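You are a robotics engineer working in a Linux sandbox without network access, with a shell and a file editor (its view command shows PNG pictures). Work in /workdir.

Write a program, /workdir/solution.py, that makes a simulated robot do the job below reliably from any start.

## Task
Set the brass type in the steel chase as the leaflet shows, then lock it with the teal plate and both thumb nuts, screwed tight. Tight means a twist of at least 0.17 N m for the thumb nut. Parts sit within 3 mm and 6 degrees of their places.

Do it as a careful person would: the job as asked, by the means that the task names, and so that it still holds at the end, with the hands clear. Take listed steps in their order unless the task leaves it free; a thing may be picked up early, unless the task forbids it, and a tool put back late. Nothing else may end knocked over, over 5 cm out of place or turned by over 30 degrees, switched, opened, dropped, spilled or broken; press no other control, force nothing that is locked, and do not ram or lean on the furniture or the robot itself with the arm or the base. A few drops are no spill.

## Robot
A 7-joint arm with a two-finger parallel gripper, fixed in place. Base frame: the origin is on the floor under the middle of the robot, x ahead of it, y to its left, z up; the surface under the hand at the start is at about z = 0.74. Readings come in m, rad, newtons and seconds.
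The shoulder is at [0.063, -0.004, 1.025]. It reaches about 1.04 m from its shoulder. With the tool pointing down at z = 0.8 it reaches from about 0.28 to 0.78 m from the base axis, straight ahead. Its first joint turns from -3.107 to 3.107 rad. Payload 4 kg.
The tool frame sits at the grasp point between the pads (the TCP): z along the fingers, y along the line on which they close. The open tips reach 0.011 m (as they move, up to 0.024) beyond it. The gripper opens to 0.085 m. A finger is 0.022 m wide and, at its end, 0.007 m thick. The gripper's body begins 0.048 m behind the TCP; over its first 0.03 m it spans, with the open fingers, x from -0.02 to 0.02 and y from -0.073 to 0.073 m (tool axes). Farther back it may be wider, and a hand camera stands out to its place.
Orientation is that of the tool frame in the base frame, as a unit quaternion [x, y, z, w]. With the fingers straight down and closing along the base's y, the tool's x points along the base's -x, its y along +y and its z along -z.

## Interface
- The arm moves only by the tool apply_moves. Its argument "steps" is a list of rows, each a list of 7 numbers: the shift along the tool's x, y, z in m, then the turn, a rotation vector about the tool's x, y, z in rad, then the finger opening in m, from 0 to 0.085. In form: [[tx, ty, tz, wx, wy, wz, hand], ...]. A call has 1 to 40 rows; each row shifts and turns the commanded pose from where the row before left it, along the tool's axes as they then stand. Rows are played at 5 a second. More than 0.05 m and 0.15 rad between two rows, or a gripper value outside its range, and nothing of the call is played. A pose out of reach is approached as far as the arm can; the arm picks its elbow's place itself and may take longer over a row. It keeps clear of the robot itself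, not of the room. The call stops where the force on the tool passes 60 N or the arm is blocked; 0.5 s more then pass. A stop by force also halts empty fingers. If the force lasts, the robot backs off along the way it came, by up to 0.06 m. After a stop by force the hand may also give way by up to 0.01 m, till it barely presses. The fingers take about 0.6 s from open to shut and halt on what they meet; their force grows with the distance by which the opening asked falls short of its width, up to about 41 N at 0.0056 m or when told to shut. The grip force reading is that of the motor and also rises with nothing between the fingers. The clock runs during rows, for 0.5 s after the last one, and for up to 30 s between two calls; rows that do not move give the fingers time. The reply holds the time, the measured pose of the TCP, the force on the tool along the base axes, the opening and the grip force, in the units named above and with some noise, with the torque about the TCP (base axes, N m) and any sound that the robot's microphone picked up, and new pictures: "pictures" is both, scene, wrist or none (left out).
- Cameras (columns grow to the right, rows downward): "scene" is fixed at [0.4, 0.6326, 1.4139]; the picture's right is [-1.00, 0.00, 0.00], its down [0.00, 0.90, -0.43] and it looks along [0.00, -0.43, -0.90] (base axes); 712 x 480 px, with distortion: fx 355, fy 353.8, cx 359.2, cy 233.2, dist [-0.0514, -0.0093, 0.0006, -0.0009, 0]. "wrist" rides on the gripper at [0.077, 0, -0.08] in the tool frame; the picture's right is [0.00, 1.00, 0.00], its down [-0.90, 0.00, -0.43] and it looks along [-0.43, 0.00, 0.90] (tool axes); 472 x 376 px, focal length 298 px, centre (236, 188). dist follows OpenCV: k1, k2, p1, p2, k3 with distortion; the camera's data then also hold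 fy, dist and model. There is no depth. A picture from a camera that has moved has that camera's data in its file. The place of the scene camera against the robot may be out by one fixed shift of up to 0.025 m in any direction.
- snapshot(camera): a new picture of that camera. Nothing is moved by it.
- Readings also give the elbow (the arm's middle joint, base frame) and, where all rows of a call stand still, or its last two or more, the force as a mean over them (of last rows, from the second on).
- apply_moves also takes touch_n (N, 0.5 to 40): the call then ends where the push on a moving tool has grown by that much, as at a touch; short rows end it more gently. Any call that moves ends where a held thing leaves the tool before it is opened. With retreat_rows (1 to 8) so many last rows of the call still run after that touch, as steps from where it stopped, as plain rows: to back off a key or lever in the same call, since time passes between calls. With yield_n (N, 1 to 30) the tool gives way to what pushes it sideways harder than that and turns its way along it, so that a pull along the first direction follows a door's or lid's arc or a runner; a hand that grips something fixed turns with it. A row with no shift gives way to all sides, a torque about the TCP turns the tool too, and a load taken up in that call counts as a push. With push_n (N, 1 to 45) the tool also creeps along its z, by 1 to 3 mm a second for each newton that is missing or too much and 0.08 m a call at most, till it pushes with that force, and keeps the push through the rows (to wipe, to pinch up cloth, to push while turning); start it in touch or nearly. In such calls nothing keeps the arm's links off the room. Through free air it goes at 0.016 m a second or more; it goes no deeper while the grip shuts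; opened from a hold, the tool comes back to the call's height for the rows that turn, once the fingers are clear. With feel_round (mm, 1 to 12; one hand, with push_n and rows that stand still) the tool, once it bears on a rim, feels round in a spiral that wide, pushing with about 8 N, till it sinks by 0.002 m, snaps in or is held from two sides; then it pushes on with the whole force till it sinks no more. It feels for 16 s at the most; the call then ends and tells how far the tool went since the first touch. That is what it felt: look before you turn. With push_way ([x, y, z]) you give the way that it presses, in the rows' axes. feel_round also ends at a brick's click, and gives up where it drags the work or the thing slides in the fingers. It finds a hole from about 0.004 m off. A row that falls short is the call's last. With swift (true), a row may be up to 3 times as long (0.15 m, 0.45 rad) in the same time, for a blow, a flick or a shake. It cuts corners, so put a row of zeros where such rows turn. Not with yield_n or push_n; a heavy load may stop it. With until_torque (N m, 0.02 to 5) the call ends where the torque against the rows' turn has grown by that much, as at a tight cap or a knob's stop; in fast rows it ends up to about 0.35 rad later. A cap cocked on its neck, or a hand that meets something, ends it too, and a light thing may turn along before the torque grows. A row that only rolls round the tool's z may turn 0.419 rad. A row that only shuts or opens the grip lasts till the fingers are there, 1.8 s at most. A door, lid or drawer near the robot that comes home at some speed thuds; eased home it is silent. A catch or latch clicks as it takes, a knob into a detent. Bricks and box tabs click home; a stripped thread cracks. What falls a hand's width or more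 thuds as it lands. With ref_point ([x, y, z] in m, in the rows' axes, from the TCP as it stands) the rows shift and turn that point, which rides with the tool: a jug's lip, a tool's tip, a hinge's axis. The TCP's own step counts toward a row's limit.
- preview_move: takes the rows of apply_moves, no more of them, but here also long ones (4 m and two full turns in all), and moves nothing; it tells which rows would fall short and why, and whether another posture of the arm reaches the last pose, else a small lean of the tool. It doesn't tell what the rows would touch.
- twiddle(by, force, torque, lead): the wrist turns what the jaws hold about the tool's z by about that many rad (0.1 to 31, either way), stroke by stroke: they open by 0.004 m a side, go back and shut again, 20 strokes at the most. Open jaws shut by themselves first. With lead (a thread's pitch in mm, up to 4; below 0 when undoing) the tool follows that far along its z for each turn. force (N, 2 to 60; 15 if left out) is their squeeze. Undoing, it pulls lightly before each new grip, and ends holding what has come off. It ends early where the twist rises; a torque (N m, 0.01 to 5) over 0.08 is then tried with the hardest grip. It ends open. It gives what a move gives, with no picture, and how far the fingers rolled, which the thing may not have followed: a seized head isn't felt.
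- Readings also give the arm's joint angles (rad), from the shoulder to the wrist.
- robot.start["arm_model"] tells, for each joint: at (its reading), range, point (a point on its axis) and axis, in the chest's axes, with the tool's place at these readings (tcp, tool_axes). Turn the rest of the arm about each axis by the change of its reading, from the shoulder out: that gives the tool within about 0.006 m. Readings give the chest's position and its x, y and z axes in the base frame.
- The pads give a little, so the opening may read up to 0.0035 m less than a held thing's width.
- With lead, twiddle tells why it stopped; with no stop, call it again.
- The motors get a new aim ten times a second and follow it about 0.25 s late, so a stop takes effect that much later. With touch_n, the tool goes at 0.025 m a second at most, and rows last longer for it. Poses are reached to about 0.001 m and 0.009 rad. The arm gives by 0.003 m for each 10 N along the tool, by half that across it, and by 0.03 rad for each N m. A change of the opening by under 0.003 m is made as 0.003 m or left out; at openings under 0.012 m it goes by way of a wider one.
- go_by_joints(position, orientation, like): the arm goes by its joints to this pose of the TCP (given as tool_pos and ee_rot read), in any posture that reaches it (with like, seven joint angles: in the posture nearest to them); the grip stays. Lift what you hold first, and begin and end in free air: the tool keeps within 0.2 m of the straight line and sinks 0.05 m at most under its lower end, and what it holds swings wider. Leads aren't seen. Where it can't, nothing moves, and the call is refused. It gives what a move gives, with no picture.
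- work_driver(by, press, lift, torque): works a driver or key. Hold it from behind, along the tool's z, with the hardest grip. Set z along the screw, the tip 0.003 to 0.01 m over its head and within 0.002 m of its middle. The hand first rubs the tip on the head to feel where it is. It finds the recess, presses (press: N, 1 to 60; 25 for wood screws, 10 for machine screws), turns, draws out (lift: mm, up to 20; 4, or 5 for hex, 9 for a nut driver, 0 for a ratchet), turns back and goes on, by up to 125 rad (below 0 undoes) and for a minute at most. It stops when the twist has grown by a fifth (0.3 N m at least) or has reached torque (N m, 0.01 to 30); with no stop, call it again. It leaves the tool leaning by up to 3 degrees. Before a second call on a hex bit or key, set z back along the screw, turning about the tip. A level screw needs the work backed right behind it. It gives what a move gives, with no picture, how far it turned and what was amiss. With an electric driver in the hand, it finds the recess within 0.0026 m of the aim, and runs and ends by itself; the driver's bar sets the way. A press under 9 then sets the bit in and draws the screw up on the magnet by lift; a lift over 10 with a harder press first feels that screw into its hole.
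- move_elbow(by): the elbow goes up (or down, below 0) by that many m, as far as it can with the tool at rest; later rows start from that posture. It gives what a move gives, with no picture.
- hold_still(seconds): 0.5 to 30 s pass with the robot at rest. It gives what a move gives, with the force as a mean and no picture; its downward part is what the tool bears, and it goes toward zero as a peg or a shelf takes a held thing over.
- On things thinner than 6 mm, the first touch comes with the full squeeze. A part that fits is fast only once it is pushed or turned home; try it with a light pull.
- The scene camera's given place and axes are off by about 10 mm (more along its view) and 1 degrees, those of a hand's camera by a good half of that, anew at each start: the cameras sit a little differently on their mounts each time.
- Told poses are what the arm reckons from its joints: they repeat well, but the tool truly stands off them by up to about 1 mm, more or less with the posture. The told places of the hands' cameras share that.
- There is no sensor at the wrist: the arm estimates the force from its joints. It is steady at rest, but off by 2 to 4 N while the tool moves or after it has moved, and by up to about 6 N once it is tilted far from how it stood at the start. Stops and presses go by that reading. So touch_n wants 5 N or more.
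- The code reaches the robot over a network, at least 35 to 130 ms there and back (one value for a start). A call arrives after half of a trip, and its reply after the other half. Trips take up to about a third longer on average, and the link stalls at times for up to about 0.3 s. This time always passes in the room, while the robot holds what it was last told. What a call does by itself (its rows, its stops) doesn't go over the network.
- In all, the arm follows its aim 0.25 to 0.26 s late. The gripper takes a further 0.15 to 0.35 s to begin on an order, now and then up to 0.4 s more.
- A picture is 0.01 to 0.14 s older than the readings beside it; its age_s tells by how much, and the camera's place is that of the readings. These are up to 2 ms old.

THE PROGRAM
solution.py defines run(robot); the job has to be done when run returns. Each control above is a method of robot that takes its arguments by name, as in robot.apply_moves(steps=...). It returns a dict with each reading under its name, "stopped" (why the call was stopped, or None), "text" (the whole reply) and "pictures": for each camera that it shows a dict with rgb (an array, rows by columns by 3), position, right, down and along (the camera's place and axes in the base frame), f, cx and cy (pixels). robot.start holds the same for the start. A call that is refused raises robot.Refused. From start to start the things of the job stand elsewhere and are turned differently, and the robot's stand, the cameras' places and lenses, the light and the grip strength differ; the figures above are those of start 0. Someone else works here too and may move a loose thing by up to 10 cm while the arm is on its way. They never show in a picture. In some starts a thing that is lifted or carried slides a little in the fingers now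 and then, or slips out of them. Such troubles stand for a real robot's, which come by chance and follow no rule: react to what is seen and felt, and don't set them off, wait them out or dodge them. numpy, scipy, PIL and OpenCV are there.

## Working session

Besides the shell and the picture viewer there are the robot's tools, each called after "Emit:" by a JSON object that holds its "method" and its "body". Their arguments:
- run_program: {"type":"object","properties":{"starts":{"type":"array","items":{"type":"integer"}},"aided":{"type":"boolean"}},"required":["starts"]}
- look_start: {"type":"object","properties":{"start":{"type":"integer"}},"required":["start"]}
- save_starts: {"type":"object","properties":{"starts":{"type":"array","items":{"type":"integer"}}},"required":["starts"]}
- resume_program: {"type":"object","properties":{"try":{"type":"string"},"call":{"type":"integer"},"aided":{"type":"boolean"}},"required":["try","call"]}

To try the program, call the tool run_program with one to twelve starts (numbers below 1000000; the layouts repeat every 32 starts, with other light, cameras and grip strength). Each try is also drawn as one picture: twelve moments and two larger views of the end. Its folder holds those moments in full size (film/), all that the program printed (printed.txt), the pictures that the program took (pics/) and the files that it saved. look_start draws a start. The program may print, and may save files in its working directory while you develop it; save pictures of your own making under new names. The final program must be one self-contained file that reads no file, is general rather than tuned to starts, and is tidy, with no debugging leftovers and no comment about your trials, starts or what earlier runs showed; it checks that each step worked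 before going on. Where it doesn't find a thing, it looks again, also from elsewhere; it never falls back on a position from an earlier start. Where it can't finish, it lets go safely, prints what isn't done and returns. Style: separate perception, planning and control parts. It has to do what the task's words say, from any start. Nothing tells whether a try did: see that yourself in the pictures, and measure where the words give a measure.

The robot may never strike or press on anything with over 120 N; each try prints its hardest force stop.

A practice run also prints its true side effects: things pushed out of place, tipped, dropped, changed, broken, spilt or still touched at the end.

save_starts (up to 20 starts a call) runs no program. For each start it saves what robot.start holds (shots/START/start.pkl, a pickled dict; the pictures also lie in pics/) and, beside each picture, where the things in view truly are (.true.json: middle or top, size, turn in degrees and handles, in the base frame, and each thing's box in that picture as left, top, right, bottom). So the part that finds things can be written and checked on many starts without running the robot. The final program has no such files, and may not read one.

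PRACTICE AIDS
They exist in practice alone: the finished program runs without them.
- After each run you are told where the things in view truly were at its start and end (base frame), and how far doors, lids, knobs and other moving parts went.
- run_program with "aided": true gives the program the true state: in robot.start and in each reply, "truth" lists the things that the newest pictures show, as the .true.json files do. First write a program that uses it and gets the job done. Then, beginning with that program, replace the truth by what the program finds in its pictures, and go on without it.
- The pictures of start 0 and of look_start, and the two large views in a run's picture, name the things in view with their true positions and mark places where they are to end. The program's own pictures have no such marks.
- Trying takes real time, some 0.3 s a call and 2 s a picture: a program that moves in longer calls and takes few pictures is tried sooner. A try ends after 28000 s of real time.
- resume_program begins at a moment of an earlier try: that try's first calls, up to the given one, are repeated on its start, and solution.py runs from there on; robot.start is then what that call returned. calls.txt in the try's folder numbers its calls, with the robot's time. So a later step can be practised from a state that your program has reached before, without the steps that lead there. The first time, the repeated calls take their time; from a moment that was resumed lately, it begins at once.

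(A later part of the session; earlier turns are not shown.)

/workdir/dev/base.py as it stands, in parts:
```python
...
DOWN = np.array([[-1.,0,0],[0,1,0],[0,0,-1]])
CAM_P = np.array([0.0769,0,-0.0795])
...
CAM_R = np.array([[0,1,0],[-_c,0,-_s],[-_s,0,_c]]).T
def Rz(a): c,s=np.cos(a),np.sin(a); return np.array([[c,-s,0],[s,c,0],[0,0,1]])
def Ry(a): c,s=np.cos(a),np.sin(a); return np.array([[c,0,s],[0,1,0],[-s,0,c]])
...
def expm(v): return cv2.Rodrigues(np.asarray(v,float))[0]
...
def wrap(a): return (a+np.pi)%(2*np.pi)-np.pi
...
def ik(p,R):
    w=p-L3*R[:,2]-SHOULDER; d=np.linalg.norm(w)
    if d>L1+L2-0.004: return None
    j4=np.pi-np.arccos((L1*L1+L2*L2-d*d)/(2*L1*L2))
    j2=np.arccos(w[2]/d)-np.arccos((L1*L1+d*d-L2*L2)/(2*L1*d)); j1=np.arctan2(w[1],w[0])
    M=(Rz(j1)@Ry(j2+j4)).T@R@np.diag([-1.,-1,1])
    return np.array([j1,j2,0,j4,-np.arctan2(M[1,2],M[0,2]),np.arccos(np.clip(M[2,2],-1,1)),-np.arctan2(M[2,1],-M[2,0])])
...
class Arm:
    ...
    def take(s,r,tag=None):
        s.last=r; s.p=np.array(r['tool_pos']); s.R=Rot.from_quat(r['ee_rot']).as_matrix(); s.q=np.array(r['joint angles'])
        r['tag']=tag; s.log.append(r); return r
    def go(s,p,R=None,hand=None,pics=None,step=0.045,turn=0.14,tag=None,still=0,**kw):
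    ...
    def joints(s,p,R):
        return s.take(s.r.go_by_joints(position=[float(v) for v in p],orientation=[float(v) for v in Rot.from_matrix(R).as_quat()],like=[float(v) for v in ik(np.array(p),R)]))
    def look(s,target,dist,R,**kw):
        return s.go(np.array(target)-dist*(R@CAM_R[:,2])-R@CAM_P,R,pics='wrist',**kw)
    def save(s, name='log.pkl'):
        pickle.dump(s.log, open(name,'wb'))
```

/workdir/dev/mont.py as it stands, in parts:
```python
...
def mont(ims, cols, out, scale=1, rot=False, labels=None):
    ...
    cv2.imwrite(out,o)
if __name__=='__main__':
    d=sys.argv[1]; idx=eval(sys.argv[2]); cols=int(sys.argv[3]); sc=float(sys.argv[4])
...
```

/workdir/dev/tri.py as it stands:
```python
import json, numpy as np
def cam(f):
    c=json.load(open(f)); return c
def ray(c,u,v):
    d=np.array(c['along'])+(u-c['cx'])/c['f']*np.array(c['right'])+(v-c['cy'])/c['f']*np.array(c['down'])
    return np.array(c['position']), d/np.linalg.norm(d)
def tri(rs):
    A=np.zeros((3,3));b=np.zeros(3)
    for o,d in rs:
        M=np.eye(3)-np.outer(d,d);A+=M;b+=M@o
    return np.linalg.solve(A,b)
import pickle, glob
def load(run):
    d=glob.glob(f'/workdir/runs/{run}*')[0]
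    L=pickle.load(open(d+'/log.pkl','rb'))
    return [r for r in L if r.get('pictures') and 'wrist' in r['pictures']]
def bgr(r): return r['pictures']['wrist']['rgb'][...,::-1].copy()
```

Emit:
{"method": "run_program", "body": {"starts": [0,2,6,13], "aided": true}}

```text
start 0: the program crashed; ended at 0 s after 0 calls; force stops 0; side effects: none; picture: runs/006_start0/film.png
truly, at the start (base frame, m): spacer block middle [0.61, -0.138, 0.756], turned 127.0 degrees; letter k die middle [0.731, 0.323, 0.752], turned -156.0 degrees; letter n die middle [0.676, 0.302, 0.758], turned -81.0 degrees; letter a die middle [0.544, 0.407, 0.758], turned -93.0 degrees; letter h die middle [0.566, 0.257, 0.758], turned -95.0 degrees; letter t die middle [0.565, 0.187, 0.748], turned -78.0 degrees; spacer block middle [0.566, -0.064, 0.75], turned -147.0 degrees; spacer block middle [0.526, -0.038, 0.75], turned 3.0 degrees; heart die middle [0.66, 0.351, 0.758], turned -96.0 degrees; letter u die middle [0.486, 0.368, 0.75], turned 92.0 degrees; letter o die middle [0.567, 0.466, 0.752], turned -22.0 degrees; letter y die middle [0.602, 0.295, 0.758], turned -83.0 degrees; leaf die middle [0.61, 0.468, 0.752], turned 34.0 degrees; spacer block middle [0.619, -0.078, 0.756], turned -52.0 degrees; border die middle [0.535, -0.169, 0.758], turned -94.0 degrees; star die middle [0.626, 0.198, 0.755], turned -50.0 degrees
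truly, at the end (base frame, m): spacer block middle [0.61, -0.138, 0.756], turned 127.0 degrees; letter k die middle [0.731, 0.323, 0.752], turned -156.0 degrees; letter n die middle [0.676, 0.302, 0.758], turned -81.0 degrees; letter a die middle [0.544, 0.407, 0.758], turned -93.0 degrees; letter h die middle [0.566, 0.257, 0.758], turned -95.0 degrees; letter t die middle [0.565, 0.187, 0.748], turned -78.0 degrees; spacer block middle [0.566, -0.064, 0.75], turned -147.0 degrees; spacer block middle [0.526, -0.038, 0.75], turned 3.0 degrees; heart die middle [0.66, 0.351, 0.758], turned -96.0 degrees; letter u die middle [0.486, 0.368, 0.75], turned 92.0 degrees; letter o die middle [0.567, 0.466, 0.752], turned -22.0 degrees; letter y die middle [0.602, 0.295, 0.758], turned -83.0 degrees; leaf die middle [0.61, 0.468, 0.752], turned 34.0 degrees; spacer block middle [0.619, -0.078, 0.756], turned -52.0 degrees; border die middle [0.535, -0.169, 0.758], turned -94.0 degrees; star die middle [0.626, 0.198, 0.755], turned -50.0 degrees
Traceback (most recent call last):
  File "solution.py", line 71, in run
    a.joints([0.55,0.5,0.95],R)
    ~~~~~~~~^^^^^^^^^^^^^^^^^^^
  File "solution.py", line 56, in joints
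    return s.take(s.r.go_by_joints(position=[float(v) for v in p],orientation=[float(v) for v in Rot.from_matrix(R).as_quat()],like=[float(v) for v in ik(np.array(p),R)]))
                                                                                                                                                       ~~^^^^^^^^^^^^^^^
TypeError: 'NoneType' object is not iterable

start 2: the program crashed; ended at 0 s after 0 calls; force stops 0; side effects: none; picture: runs/006_start2/film.png
truly, at the start (base frame, m): spacer block middle [0.507, -0.06, 0.756], turned -79.0 degrees; letter k die middle [0.654, 0.445, 0.752], turned 15.0 degrees; letter n die middle [0.552, 0.451, 0.758], turned -94.0 degrees; letter a die middle [0.5, 0.491, 0.758], turned -164.0 degrees; letter h die middle [0.465, 0.407, 0.758], turned -94.0 degrees; letter t die middle [0.601, 0.289, 0.748], turned 93.0 degrees; spacer block middle [0.463, 0.058, 0.75], turned -82.0 degrees; spacer block middle [0.577, -0.005, 0.756], turned -47.0 degrees; heart die middle [0.593, 0.466, 0.758], turned 51.0 degrees; letter u die middle [0.494, 0.451, 0.758], turned -85.0 degrees; letter o die middle [0.641, 0.56, 0.75], turned -24.0 degrees; letter y die middle [0.599, 0.406, 0.758], turned -172.0 degrees; leaf die middle [0.522, 0.549, 0.752], turned -179.0 degrees; spacer block middle [0.543, 0.043, 0.75], turned -46.0 degrees; border die middle [0.559, -0.046, 0.758], turned -16.0 degrees; star die middle [0.501, 0.351, 0.758], turned 120.0 degrees
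truly, at the end (base frame, m): spacer block middle [0.507, -0.06, 0.756], turned -79.0 degrees; letter k die middle [0.654, 0.445, 0.752], turned 15.0 degrees; letter n die middle [0.552, 0.451, 0.758], turned -94.0 degrees; letter a die middle [0.5, 0.491, 0.758], turned -164.0 degrees; letter h die middle [0.465, 0.407, 0.758], turned -94.0 degrees; letter t die middle [0.601, 0.289, 0.748], turned 93.0 degrees; spacer block middle [0.463, 0.058, 0.75], turned -82.0 degrees; spacer block middle [0.577, -0.005, 0.756], turned -47.0 degrees; heart die middle [0.593, 0.466, 0.758], turned 51.0 degrees; letter u die middle [0.494, 0.451, 0.758], turned -85.0 degrees; letter o die middle [0.641, 0.56, 0.75], turned -24.0 degrees; letter y die middle [0.599, 0.406, 0.758], turned -172.0 degrees; leaf die middle [0.522, 0.549, 0.752], turned -179.0 degrees; spacer block middle [0.543, 0.043, 0.75], turned -46.0 degrees; border die middle [0.559, -0.046, 0.758], turned -16.0 degrees; star die middle [0.501, 0.351, 0.758], turned 120.0 degrees
Traceback (most recent call last):
  File "solution.py", line 71, in run
    a.joints([0.55,0.5,0.95],R)
    ~~~~~~~~^^^^^^^^^^^^^^^^^^^
  File "solution.py", line 56, in joints
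    return s.take(s.r.go_by_joints(position=[float(v) for v in p],orientation=[float(v) for v in Rot.from_matrix(R).as_quat()],like=[float(v) for v in ik(np.array(p),R)]))
                                                                                                                                                       ~~^^^^^^^^^^^^^^^
TypeError: 'NoneType' object is not iterable

start 6: the program crashed; ended at 0 s after 0 calls; force stops 0; side effects: none; picture: runs/006_start6/film.png
truly, at the start (base frame, m): spacer block middle [0.405, 0.006, 0.75], turned -151.0 degrees; letter k die middle [0.629, 0.276, 0.752], turned 33.0 degrees; letter n die middle [0.511, 0.294, 0.758], turned -8.0 degrees; letter a die middle [0.457, 0.345, 0.758], turned 109.0 degrees; letter h die middle [0.516, 0.161, 0.758], turned -80.0 degrees; letter t die middle [0.459, 0.144, 0.752], turned -46.0 degrees; spacer block middle [0.474, -0.145, 0.756], turned -87.0 degrees; spacer block middle [0.441, -0.114, 0.75], turned -14.0 degrees; heart die middle [0.581, 0.303, 0.758], turned 26.0 degrees; letter u die middle [0.604, 0.181, 0.755], turned -142.0 degrees; letter o die middle [0.482, 0.41, 0.75], turned 9.0 degrees; letter y die middle [0.502, 0.245, 0.758], turned -83.0 degrees; leaf die middle [0.567, 0.404, 0.752], turned 87.0 degrees; spacer block middle [0.427, -0.233, 0.756], turned -118.0 degrees; border die middle [0.506, -0.203, 0.758], turned 34.0 degrees; star die middle [0.464, 0.274, 0.758], turned -116.0 degrees
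truly, at the end (base frame, m): spacer block middle [0.405, 0.006, 0.75], turned -151.0 degrees; letter k die middle [0.629, 0.276, 0.752], turned 33.0 degrees; letter n die middle [0.511, 0.294, 0.758], turned -8.0 degrees; letter a die middle [0.457, 0.345, 0.758], turned 109.0 degrees; letter h die middle [0.516, 0.161, 0.758], turned -80.0 degrees; letter t die middle [0.459, 0.144, 0.752], turned -46.0 degrees; spacer block middle [0.474, -0.145, 0.756], turned -87.0 degrees; spacer block middle [0.441, -0.114, 0.75], turned -14.0 degrees; heart die middle [0.581, 0.303, 0.758], turned 26.0 degrees; letter u die middle [0.604, 0.181, 0.755], turned -142.0 degrees; letter o die middle [0.482, 0.41, 0.75], turned 9.0 degrees; letter y die middle [0.502, 0.245, 0.758], turned -83.0 degrees; leaf die middle [0.567, 0.404, 0.752], turned 87.0 degrees; spacer block middle [0.427, -0.233, 0.756], turned -118.0 degrees; border die middle [0.506, -0.203, 0.758], turned 34.0 degrees; star die middle [0.464, 0.274, 0.758], turned -116.0 degrees
Traceback (most recent call last):
  File "solution.py", line 71, in run
    a.joints([0.55,0.5,0.95],R)
    ~~~~~~~~^^^^^^^^^^^^^^^^^^^
  File "solution.py", line 56, in joints
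    return s.take(s.r.go_by_joints(position=[float(v) for v in p],orientation=[float(v) for v in Rot.from_matrix(R).as_quat()],like=[float(v) for v in ik(np.array(p),R)]))
                                                                                                                                                       ~~^^^^^^^^^^^^^^^
TypeError: 'NoneType' object is not iterable

start 13: the program crashed; ended at 0 s after 0 calls; force stops 0; side effects: none; picture: runs/006_start13/film.png
truly, at the start (base frame, m): spacer block middle [0.554, -0.113, 0.75], turned -32.0 degrees; letter k die middle [0.719, 0.311, 0.749], turned 166.0 degrees; letter n die middle [0.717, 0.271, 0.75], turned 73.0 degrees; letter a die middle [0.561, 0.383, 0.758], turned -3.0 degrees; letter h die middle [0.52, 0.284, 0.758], turned 65.0 degrees; letter t die middle [0.573, 0.243, 0.758], turned -108.0 degrees; spacer block middle [0.594, -0.231, 0.756], turned -144.0 degrees; spacer block middle [0.665, -0.25, 0.756], turned 101.0 degrees; heart die middle [0.648, 0.279, 0.758], turned -67.0 degrees; letter u die middle [0.705, 0.159, 0.752], turned 178.0 degrees; letter o die middle [0.647, 0.345, 0.758], turned 38.0 degrees; letter y die middle [0.66, 0.239, 0.758], turned -46.0 degrees; leaf die middle [0.669, 0.415, 0.752], turned 69.0 degrees; spacer block middle [0.53, -0.195, 0.756], turned -100.0 degrees; border die middle [0.623, -0.101, 0.75], turned 0.0 degrees; star die middle [0.513, 0.117, 0.752], turned -45.0 degrees
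truly, at the end (base frame, m): spacer block middle [0.554, -0.113, 0.75], turned -32.0 degrees; letter k die middle [0.719, 0.311, 0.749], turned 166.0 degrees; letter n die middle [0.717, 0.271, 0.75], turned 73.0 degrees; letter a die middle [0.561, 0.383, 0.758], turned -3.0 degrees; letter h die middle [0.52, 0.284, 0.758], turned 65.0 degrees; letter t die middle [0.573, 0.243, 0.758], turned -108.0 degrees; spacer block middle [0.594, -0.231, 0.756], turned -144.0 degrees; spacer block middle [0.665, -0.25, 0.756], turned 101.0 degrees; heart die middle [0.648, 0.279, 0.758], turned -67.0 degrees; letter u die middle [0.705, 0.159, 0.752], turned 178.0 degrees; letter o die middle [0.647, 0.345, 0.758], turned 38.0 degrees; letter y die middle [0.66, 0.239, 0.758], turned -46.0 degrees; leaf die middle [0.669, 0.415, 0.752], turned 69.0 degrees; spacer block middle [0.53, -0.195, 0.756], turned -100.0 degrees; border die middle [0.623, -0.101, 0.75], turned 0.0 degrees; star die middle [0.513, 0.117, 0.752], turned -45.0 degrees
Traceback (most recent call last):
  File "solution.py", line 71, in run
    a.joints([0.55,0.5,0.95],R)
    ~~~~~~~~^^^^^^^^^^^^^^^^^^^
  File "solution.py", line 56, in joints
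    return s.take(s.r.go_by_joints(position=[float(v) for v in p],orientation=[float(v) for v in Rot.from_matrix(R).as_quat()],like=[float(v) for v in ik(np.array(p),R)]))
                                                                                                                                                       ~~^^^^^^^^^^^^^^^
TypeError: 'NoneType' object is not iterable
```

```bash
cd /workdir; ls runs; cat runs/006*/printed.txt
```

```text
002_start1
004_start0
005_start0
006_start0
006_start13
006_start2
006_start6
Traceback (most recent call last):
  File "solution.py", line 71, in run
    a.joints([0.55,0.5,0.95],R)
    ~~~~~~~~^^^^^^^^^^^^^^^^^^^
  File "solution.py", line 56, in joints
    return s.take(s.r.go_by_joints(position=[float(v) for v in p],orientation=[float(v) for v in Rot.from_matrix(R).as_quat()],like=[float(v) for v in ik(np.array(p),R)]))
                                                                                                                                                       ~~^^^^^^^^^^^^^^^
TypeError: 'NoneType' object is not iterable
Traceback (most recent call last):
  File "solution.py", line 71, in run
    a.joints([0.55,0.5,0.95],R)
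    ~~~~~~~~^^^^^^^^^^^^^^^^^^^
  File "solution.py", line 56, in joints
    return s.take(s.r.go_by_joints(position=[float(v) for v in p],orientation=[float(v) for v in Rot.from_matrix(R).as_quat()],like=[float(v) for v in ik(np.array(p),R)]))
                                                                                                                                                       ~~^^^^^^^^^^^^^^^
TypeError: 'NoneType' object is not iterable
Traceback (most recent call last):
  File "solution.py", line 71, in run
    a.joints([0.55,0.5,0.95],R)
    ~~~~~~~~^^^^^^^^^^^^^^^^^^^
  File "solution.py", line 56, in joints
    return s.take(s.r.go_by_joints(position=[float(v) for v in p],orientation=[float(v) for v in Rot.from_matrix(R).as_quat()],like=[float(v) for v in ik(np.array(p),R)]))
                                                                                                                                                       ~~^^^^^^^^^^^^^^^
TypeError: 'NoneType' object is not iterable
Traceback (most recent call last):
  File "solution.py", line 71, in run
    a.joints([0.55,0.5,0.95],R)
    ~~~~~~~~^^^^^^^^^^^^^^^^^^^
  File "solution.py", line 56, in joints
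    return s.take(s.r.go_by_joints(position=[float(v) for v in p],orientation=[float(v) for v in Rot.from_matrix(R).as_quat()],like=[float(v) for v in ik(np.array(p),R)]))
                                                                                                                                                       ~~^^^^^^^^^^^^^^^
TypeError: 'NoneType' object is not iterable
```

```bash
cd /workdir; python3 - <<'EOF'
s=open('dev/base.py').read()
s=s.replace('''        return s.go(np.array(target)-dist*(R@CAM_R[:,2])-R@CAM_P,R,pics='wrist',**kw)''','''        target=np.array(target); az=np.arctan2(target[1],target[0]-0.06)
        for lean in np.arange(0,0.9,0.05):
            Rl=expm(lean*np.array([np.sin(az),-np.cos(az),0]))@R
            p=target-dist*(Rl@CAM_R[:,2])-Rl@CAM_P; q=ik(p,Rl)
            if q is not None and q[3]>0.5: break
        return s.go(p,Rl,pics='wrist',**kw)''')
open('dev/base.py','w').write(s)
EOF
cat > dev/mock.py <<'EOF'
import sys, pickle, json, runpy, numpy as np
sys.path.insert(0,'/workdir/dev')
from base import *
class Mock:
    class Refused(Exception): pass
    def __init__(s,i):
        s.start=pickle.load(open(f'/workdir/shots/{i}/start.pkl','rb'))
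        s.start['truth']=json.load(open(f'/workdir/shots/{i}/pics/000_scene.true.json'))['things']
        s.p=np.array(s.start['tool_pos']); s.R=Rot.from_quat(s.start['ee_rot']).as_matrix(); s.q=s.start['joint angles']
    def rep(s):
        d=dict(s.start); d.update(tool_pos=list(s.p),ee_rot=list(Rot.from_matrix(s.R).as_quat())); d['joint angles']=list(s.q); return d
    def apply_moves(s,steps,**k):
        for r in steps:
            assert np.linalg.norm(r[:3])<=0.05 and np.linalg.norm(r[3:6])<=0.15,r
            s.p=s.p+s.R@r[:3]; s.R=s.R@expm(r[3:6]); q=ik(s.p,s.R)
            if q is None or abs(q[6])>3.05 or abs(q[5])>2.04 or abs(q[6]-s.q[6])>1: print('BAD',s.p,q)
            if q is not None: s.q=q
        return s.rep()
    def go_by_joints(s,position,orientation,like):
        s.p=np.array(position); s.R=Rot.from_quat(orientation).as_matrix(); s.q=like; return s.rep()
if __name__=='__main__':
    import os; os.chdir('/tmp')
    for i in sys.argv[1:]:
        runpy.run_path('/workdir/solution.py')['run'](Mock(int(i)))
EOF
cat dev/base.py > solution.py; cat >> solution.py <<'EOF'

def run(robot):
    a = Arm(robot)
    truth={}
    for t in robot.start['truth']: truth[(t['name'],tuple(t['centre']))]=t
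    sp=np.mean([t['centre'] for t in truth.values() if 'spacer' in t['name']],0)
    le=np.mean([t['centre'] for t in truth.values() if 'letter' in t['name']],0)
    c=np.array([(sp[0]+le[0])/2+0.015,(sp[1]+le[1])/2-0.03,0.75])
    a.joints([0.45,0.4,0.95],Rz(-0.4)@DOWN)
    print(a.last['time_s'])
    for x,ys in ((0.67,(0.5,0.36,0.22,0.08,-0.06,-0.2,-0.34)),(0.5,(-0.34,-0.2,-0.06,0.08,0.22,0.36,0.5))):
        for y in ys:
            a.look([x,y,0.75],0.27,Rz(np.arctan2(y,x-0.06)-0.7)@Ry(0.2)@DOWN,tag='survey')
    print(a.q.round(2), ik(a.p,a.R).round(2))
    for yaw,tilt,d in ((-1.57,0,0.17),(-0.7,0,0.22),(-1.57,0.35,0.22),(-2.4,0,0.22),(3.14,0,0.22),(2.3,0.2,0.22),(1.57,0,0.17),(1.57,0.0,0.26)):
        a.look(c,d,Rz(yaw)@Ry(tilt)@DOWN,tag='chase')
    print(a.q.round(2), ik(a.p,a.R).round(2))
    for t in sorted(truth.values(),key=lambda t:t['centre'][1]):
        p=np.array(t['centre'])+[0,0,0.075]
        for yaw in sorted([np.radians(t['yaw'])+k*np.pi/2 for k in range(4)],key=lambda y:abs(wrap(y-np.arctan2(p[1],p[0])-np.pi/2)))[:1]:
            R=Rz(yaw)@DOWN
            while ik(p,R) is None or ik(p,R)[3]<0.4: p=p-0.01*np.array([p[0],p[1],0])
            a.go(p,R,pics='wrist',hand=0.06,tag=t)
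    a.save()
EOF
python3 dev/mock.py 0 2 6 13
```

```text
0.0
[ 0.79  0.98  0.    0.7  -0.13  1.52  2.51] [ 0.79  0.98  0.    0.7  -0.13  1.52  2.51]
[ 0.11  0.67  0.    1.36  0.    1.11 -1.68] [ 0.11  0.67  0.    1.36  0.    1.11 -1.68]
0.0
[ 0.79  0.98  0.    0.7  -0.13  1.52  2.51] [ 0.79  0.98  0.    0.7  -0.13  1.52  2.51]
[ 0.31  0.63  0.    1.45  0.    1.07 -1.88] [ 0.31  0.63  0.    1.45 -0.    1.07 -1.88]
0.0
[ 0.79  0.98  0.    0.7  -0.13  1.52  2.51] [ 0.79  0.98  0.    0.7  -0.13  1.52  2.51]
[ 0.01  0.45  0.    1.77  0.    0.93 -1.58] [ 0.01  0.45  0.    1.77  0.    0.93 -1.58]
0.0
[ 0.79  0.98  0.    0.7  -0.13  1.52  2.51] [ 0.79  0.98  0.    0.7  -0.13  1.52  2.51]
[-0.04  0.72  0.    1.26  0.    1.16 -1.53] [-0.04  0.72  0.    1.26  0.    1.16 -1.53]
```

Emit:
{"method": "run_program", "body": {"starts": [0,2,6,13], "aided": true}}

```text
start 0: the program ran to its end; ended at 71 s after 39 calls; force stops 0; side effects: none; picture: runs/007_start0/film.png
truly, at the start (base frame, m): spacer block middle [0.61, -0.138, 0.756], turned 127.0 degrees; letter k die middle [0.731, 0.323, 0.752], turned -156.0 degrees; letter n die middle [0.676, 0.302, 0.758], turned -81.0 degrees; letter a die middle [0.544, 0.407, 0.758], turned -93.0 degrees; letter h die middle [0.566, 0.257, 0.758], turned -95.0 degrees; letter t die middle [0.565, 0.187, 0.748], turned -78.0 degrees; spacer block middle [0.566, -0.064, 0.75], turned -147.0 degrees; spacer block middle [0.526, -0.038, 0.75], turned 3.0 degrees; heart die middle [0.66, 0.351, 0.758], turned -96.0 degrees; letter u die middle [0.486, 0.368, 0.75], turned 92.0 degrees; letter o die middle [0.567, 0.466, 0.752], turned -22.0 degrees; letter y die middle [0.602, 0.295, 0.758], turned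 -83.0 degrees; leaf die middle [0.61, 0.468, 0.752], turned 34.0 degrees; spacer block middle [0.619, -0.078, 0.756], turned -52.0 degrees; border die middle [0.535, -0.169, 0.758], turned -94.0 degrees; star die middle [0.626, 0.198, 0.755], turned -50.0 degrees
truly, at the end (base frame, m): spacer block middle [0.61, -0.138, 0.756], turned 127.0 degrees; letter a die middle [0.544, 0.407, 0.758], turned -93.0 degrees; letter h die middle [0.566, 0.257, 0.758], turned -95.0 degrees; letter t die middle [0.565, 0.187, 0.748], turned -78.0 degrees; letter u die middle [0.486, 0.368, 0.75], turned 92.0 degrees; letter o die middle [0.567, 0.466, 0.752], turned -22.0 degrees; letter y die middle [0.602, 0.295, 0.758], turned -83.0 degrees; leaf die middle [0.61, 0.468, 0.752], turned 34.0 degrees; border die middle [0.535, -0.169, 0.758], turned -94.0 degrees; star die middle [0.626, 0.198, 0.755], turned -50.0 degrees; border die middle [0.682, -0.087, 0.758], turned -112.0 degrees; locking plate middle [0.757, -0.204, 0.748], turned -63.0 degrees; thumb nut middle [0.559, -0.325, 0.749], turned 157.0 degrees; thumb nut middle [0.713, -0.304, 0.75], turned 162.0 degrees; type board middle [0.602, 0.323, 0.743], turned -90.0 degrees; yellow t-shirt middle [0.954, 0.473, 0.762], its own corners (two of the hem, then the upper outer ends) [[0.903, 0.45, 0.743], [0.958, 0.479, 0.742], [0.986, 0.411, 0.741], [0.91, 0.588, 0.741]], the middle of its top edge [0.999, 0.508, 0.742], 22% lying open
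1.9
[ 0.7   1.01 -0.3   0.68  0.12  1.53  2.41] [ 0.79  0.99  0.    0.69 -0.13  1.53  2.51]
[ 0.59  0.81  0.94  1.38 -0.66  1.27 -1.19] [ 0.11  0.67  0.    1.36 -0.    1.11 -1.68]

start 2: the program ran to its end; ended at 73 s after 39 calls; force stops 0; side effects: none; picture: runs/007_start2/film.png
truly, at the start (base frame, m): spacer block middle [0.507, -0.06, 0.756], turned -79.0 degrees; letter k die middle [0.654, 0.445, 0.752], turned 15.0 degrees; letter n die middle [0.552, 0.451, 0.758], turned -94.0 degrees; letter a die middle [0.5, 0.491, 0.758], turned -164.0 degrees; letter h die middle [0.465, 0.407, 0.758], turned -94.0 degrees; letter t die middle [0.601, 0.289, 0.748], turned 93.0 degrees; spacer block middle [0.463, 0.058, 0.75], turned -82.0 degrees; spacer block middle [0.577, -0.005, 0.756], turned -47.0 degrees; heart die middle [0.593, 0.466, 0.758], turned 51.0 degrees; letter u die middle [0.494, 0.451, 0.758], turned -85.0 degrees; letter o die middle [0.641, 0.56, 0.75], turned -24.0 degrees; letter y die middle [0.599, 0.406, 0.758], turned -172.0 degrees; leaf die middle [0.522, 0.549, 0.752], turned -179.0 degrees; spacer block middle [0.543, 0.043, 0.75], turned -46.0 degrees; border die middle [0.559, -0.046, 0.758], turned -16.0 degrees; star die middle [0.501, 0.351, 0.758], turned 120.0 degrees
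truly, at the end (base frame, m): spacer block middle [0.507, -0.06, 0.756], turned -79.0 degrees; letter k die middle [0.654, 0.445, 0.752], turned 15.0 degrees; letter n die middle [0.552, 0.451, 0.758], turned -94.0 degrees; letter a die middle [0.5, 0.491, 0.758], turned -164.0 degrees; letter h die middle [0.465, 0.407, 0.758], turned -94.0 degrees; letter t die middle [0.601, 0.289, 0.748], turned 93.0 degrees; spacer block middle [0.463, 0.058, 0.75], turned -82.0 degrees; spacer block middle [0.577, -0.005, 0.756], turned -47.0 degrees; heart die middle [0.593, 0.466, 0.758], turned 51.0 degrees; letter u die middle [0.494, 0.451, 0.758], turned -85.0 degrees; letter o die middle [0.641, 0.56, 0.75], turned -24.0 degrees; letter y die middle [0.599, 0.406, 0.758], turned -172.0 degrees; leaf die middle [0.522, 0.549, 0.752], turned -179.0 degrees; spacer block middle [0.543, 0.043, 0.75], turned -46.0 degrees; border die middle [0.559, -0.046, 0.758], turned -16.0 degrees; star die middle [0.501, 0.351, 0.758], turned 120.0 degrees
2.0
[ 0.7   1.   -0.3   0.7   0.13  1.52  2.41] [ 0.79  0.98  0.    0.71 -0.13  1.52  2.51]
[ 0.83  0.78  0.97  1.48 -0.66  1.24 -1.35] [ 0.31  0.62  0.    1.45 -0.    1.06 -1.87]

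start 6: the program ran to its end; ended at 76 s after 39 calls; force stops 0; side effects: none; picture: runs/007_start6/film.png
truly, at the start (base frame, m): spacer block middle [0.405, 0.006, 0.75], turned -151.0 degrees; letter k die middle [0.629, 0.276, 0.752], turned 33.0 degrees; letter n die middle [0.511, 0.294, 0.758], turned -8.0 degrees; letter a die middle [0.457, 0.345, 0.758], turned 109.0 degrees; letter h die middle [0.516, 0.161, 0.758], turned -80.0 degrees; letter t die middle [0.459, 0.144, 0.752], turned -46.0 degrees; spacer block middle [0.474, -0.145, 0.756], turned -87.0 degrees; spacer block middle [0.441, -0.114, 0.75], turned -14.0 degrees; heart die middle [0.581, 0.303, 0.758], turned 26.0 degrees; letter u die middle [0.604, 0.181, 0.755], turned -142.0 degrees; letter o die middle [0.482, 0.41, 0.75], turned 9.0 degrees; letter y die middle [0.502, 0.245, 0.758], turned -83.0 degrees; leaf die middle [0.567, 0.404, 0.752], turned 87.0 degrees; spacer block middle [0.427, -0.233, 0.756], turned -118.0 degrees; border die middle [0.506, -0.203, 0.758], turned 34.0 degrees; star die middle [0.464, 0.274, 0.758], turned -116.0 degrees
truly, at the end (base frame, m): spacer block middle [0.405, 0.006, 0.75], turned -151.0 degrees; letter k die middle [0.629, 0.276, 0.752], turned 33.0 degrees; letter n die middle [0.511, 0.294, 0.758], turned -8.0 degrees; letter a die middle [0.457, 0.345, 0.758], turned 109.0 degrees; letter h die middle [0.516, 0.161, 0.758], turned -80.0 degrees; letter t die middle [0.459, 0.144, 0.752], turned -46.0 degrees; spacer block middle [0.474, -0.145, 0.756], turned -87.0 degrees; spacer block middle [0.441, -0.114, 0.75], turned -14.0 degrees; heart die middle [0.581, 0.303, 0.758], turned 26.0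 degrees; letter u die middle [0.604, 0.181, 0.755], turned -142.0 degrees; letter o die middle [0.482, 0.41, 0.75], turned 9.0 degrees; letter y die middle [0.502, 0.245, 0.758], turned -83.0 degrees; leaf die middle [0.567, 0.404, 0.752], turned 87.0 degrees; spacer block middle [0.427, -0.233, 0.756], turned -118.0 degrees; border die middle [0.506, -0.203, 0.758], turned 34.0 degrees; star die middle [0.464, 0.274, 0.758], turned -116.0 degrees
13.2
[ 0.71  1.   -0.29  0.68  0.11  1.53  2.42] [ 0.79  0.99  0.    0.69 -0.13  1.53  2.52]
[ 0.68  0.61  1.03  1.8  -0.6   1.08 -1.  ] [ 0.01  0.45  0.    1.77 -0.    0.92 -1.58]

start 13: the program ran to its end; ended at 87 s after 39 calls; force stops 0; side effects: none; picture: runs/007_start13/film.png
truly, at the start (base frame, m): spacer block middle [0.554, -0.113, 0.75], turned -32.0 degrees; letter k die middle [0.719, 0.311, 0.749], turned 166.0 degrees; letter n die middle [0.717, 0.271, 0.75], turned 73.0 degrees; letter a die middle [0.561, 0.383, 0.758], turned -3.0 degrees; letter h die middle [0.52, 0.284, 0.758], turned 65.0 degrees; letter t die middle [0.573, 0.243, 0.758], turned -108.0 degrees; spacer block middle [0.594, -0.231, 0.756], turned -144.0 degrees; spacer block middle [0.665, -0.25, 0.756], turned 101.0 degrees; heart die middle [0.648, 0.279, 0.758], turned -67.0 degrees; letter u die middle [0.705, 0.159, 0.752], turned 178.0 degrees; letter o die middle [0.647, 0.345, 0.758], turned 38.0 degrees; letter y die middle [0.66, 0.239, 0.758], turned -46.0 degrees; leaf die middle [0.669, 0.415, 0.752], turned 69.0 degrees; spacer block middle [0.53, -0.195, 0.756], turned -100.0 degrees; border die middle [0.623, -0.101, 0.75], turned 0.0 degrees; star die middle [0.513, 0.117,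 0.752], turned -45.0 degrees
truly, at the end (base frame, m): spacer block middle [0.554, -0.113, 0.75], turned -32.0 degrees; letter k die middle [0.719, 0.311, 0.749], turned 166.0 degrees; letter n die middle [0.717, 0.271, 0.75], turned 73.0 degrees; letter a die middle [0.561, 0.383, 0.758], turned -3.0 degrees; letter h die middle [0.52, 0.284, 0.758], turned 65.0 degrees; letter t die middle [0.573, 0.243, 0.758], turned -108.0 degrees; spacer block middle [0.594, -0.231, 0.756], turned -144.0 degrees; spacer block middle [0.665, -0.25, 0.756], turned 101.0 degrees; heart die middle [0.648, 0.279, 0.758], turned -67.0 degrees; letter u die middle [0.705, 0.159, 0.752], turned 178.0 degrees; letter o die middle [0.647, 0.345, 0.758], turned 38.0 degrees; letter y die middle [0.66, 0.239, 0.758], turned -46.0 degrees; leaf die middle [0.669, 0.415, 0.752], turned 69.0 degrees; spacer block middle [0.53, -0.195, 0.756], turned -100.0 degrees; border die middle [0.623, -0.101, 0.75], turned 0.0 degrees; star die middle [0.513, 0.117, 0.752], turned -45.0 degrees
13.9
[ 0.7   1.   -0.32  0.7   0.13  1.52  2.41] [ 0.79  0.97  0.    0.71 -0.13  1.51  2.52]
[ 0.4   0.86  0.92  1.27 -0.67  1.33 -1.06] [-0.04  0.73  0.    1.24 -0.    1.17 -1.52]
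```

```bash
cd /workdir; python3 -c "
import sys; sys.path.insert(0,'dev')
from tri import *; from mont import *
ims=[]
for s in (0,2,6,13):
    L=load(f'007_start{s}'); L=[r for r in L if isinstance(r['tag'],dict)]
    ims+=[bgr(r)[90:250,156:316] for r in L]
mont(ims,8,'pics/a.png',1.5,True)
"
```

```text
(no output)
```

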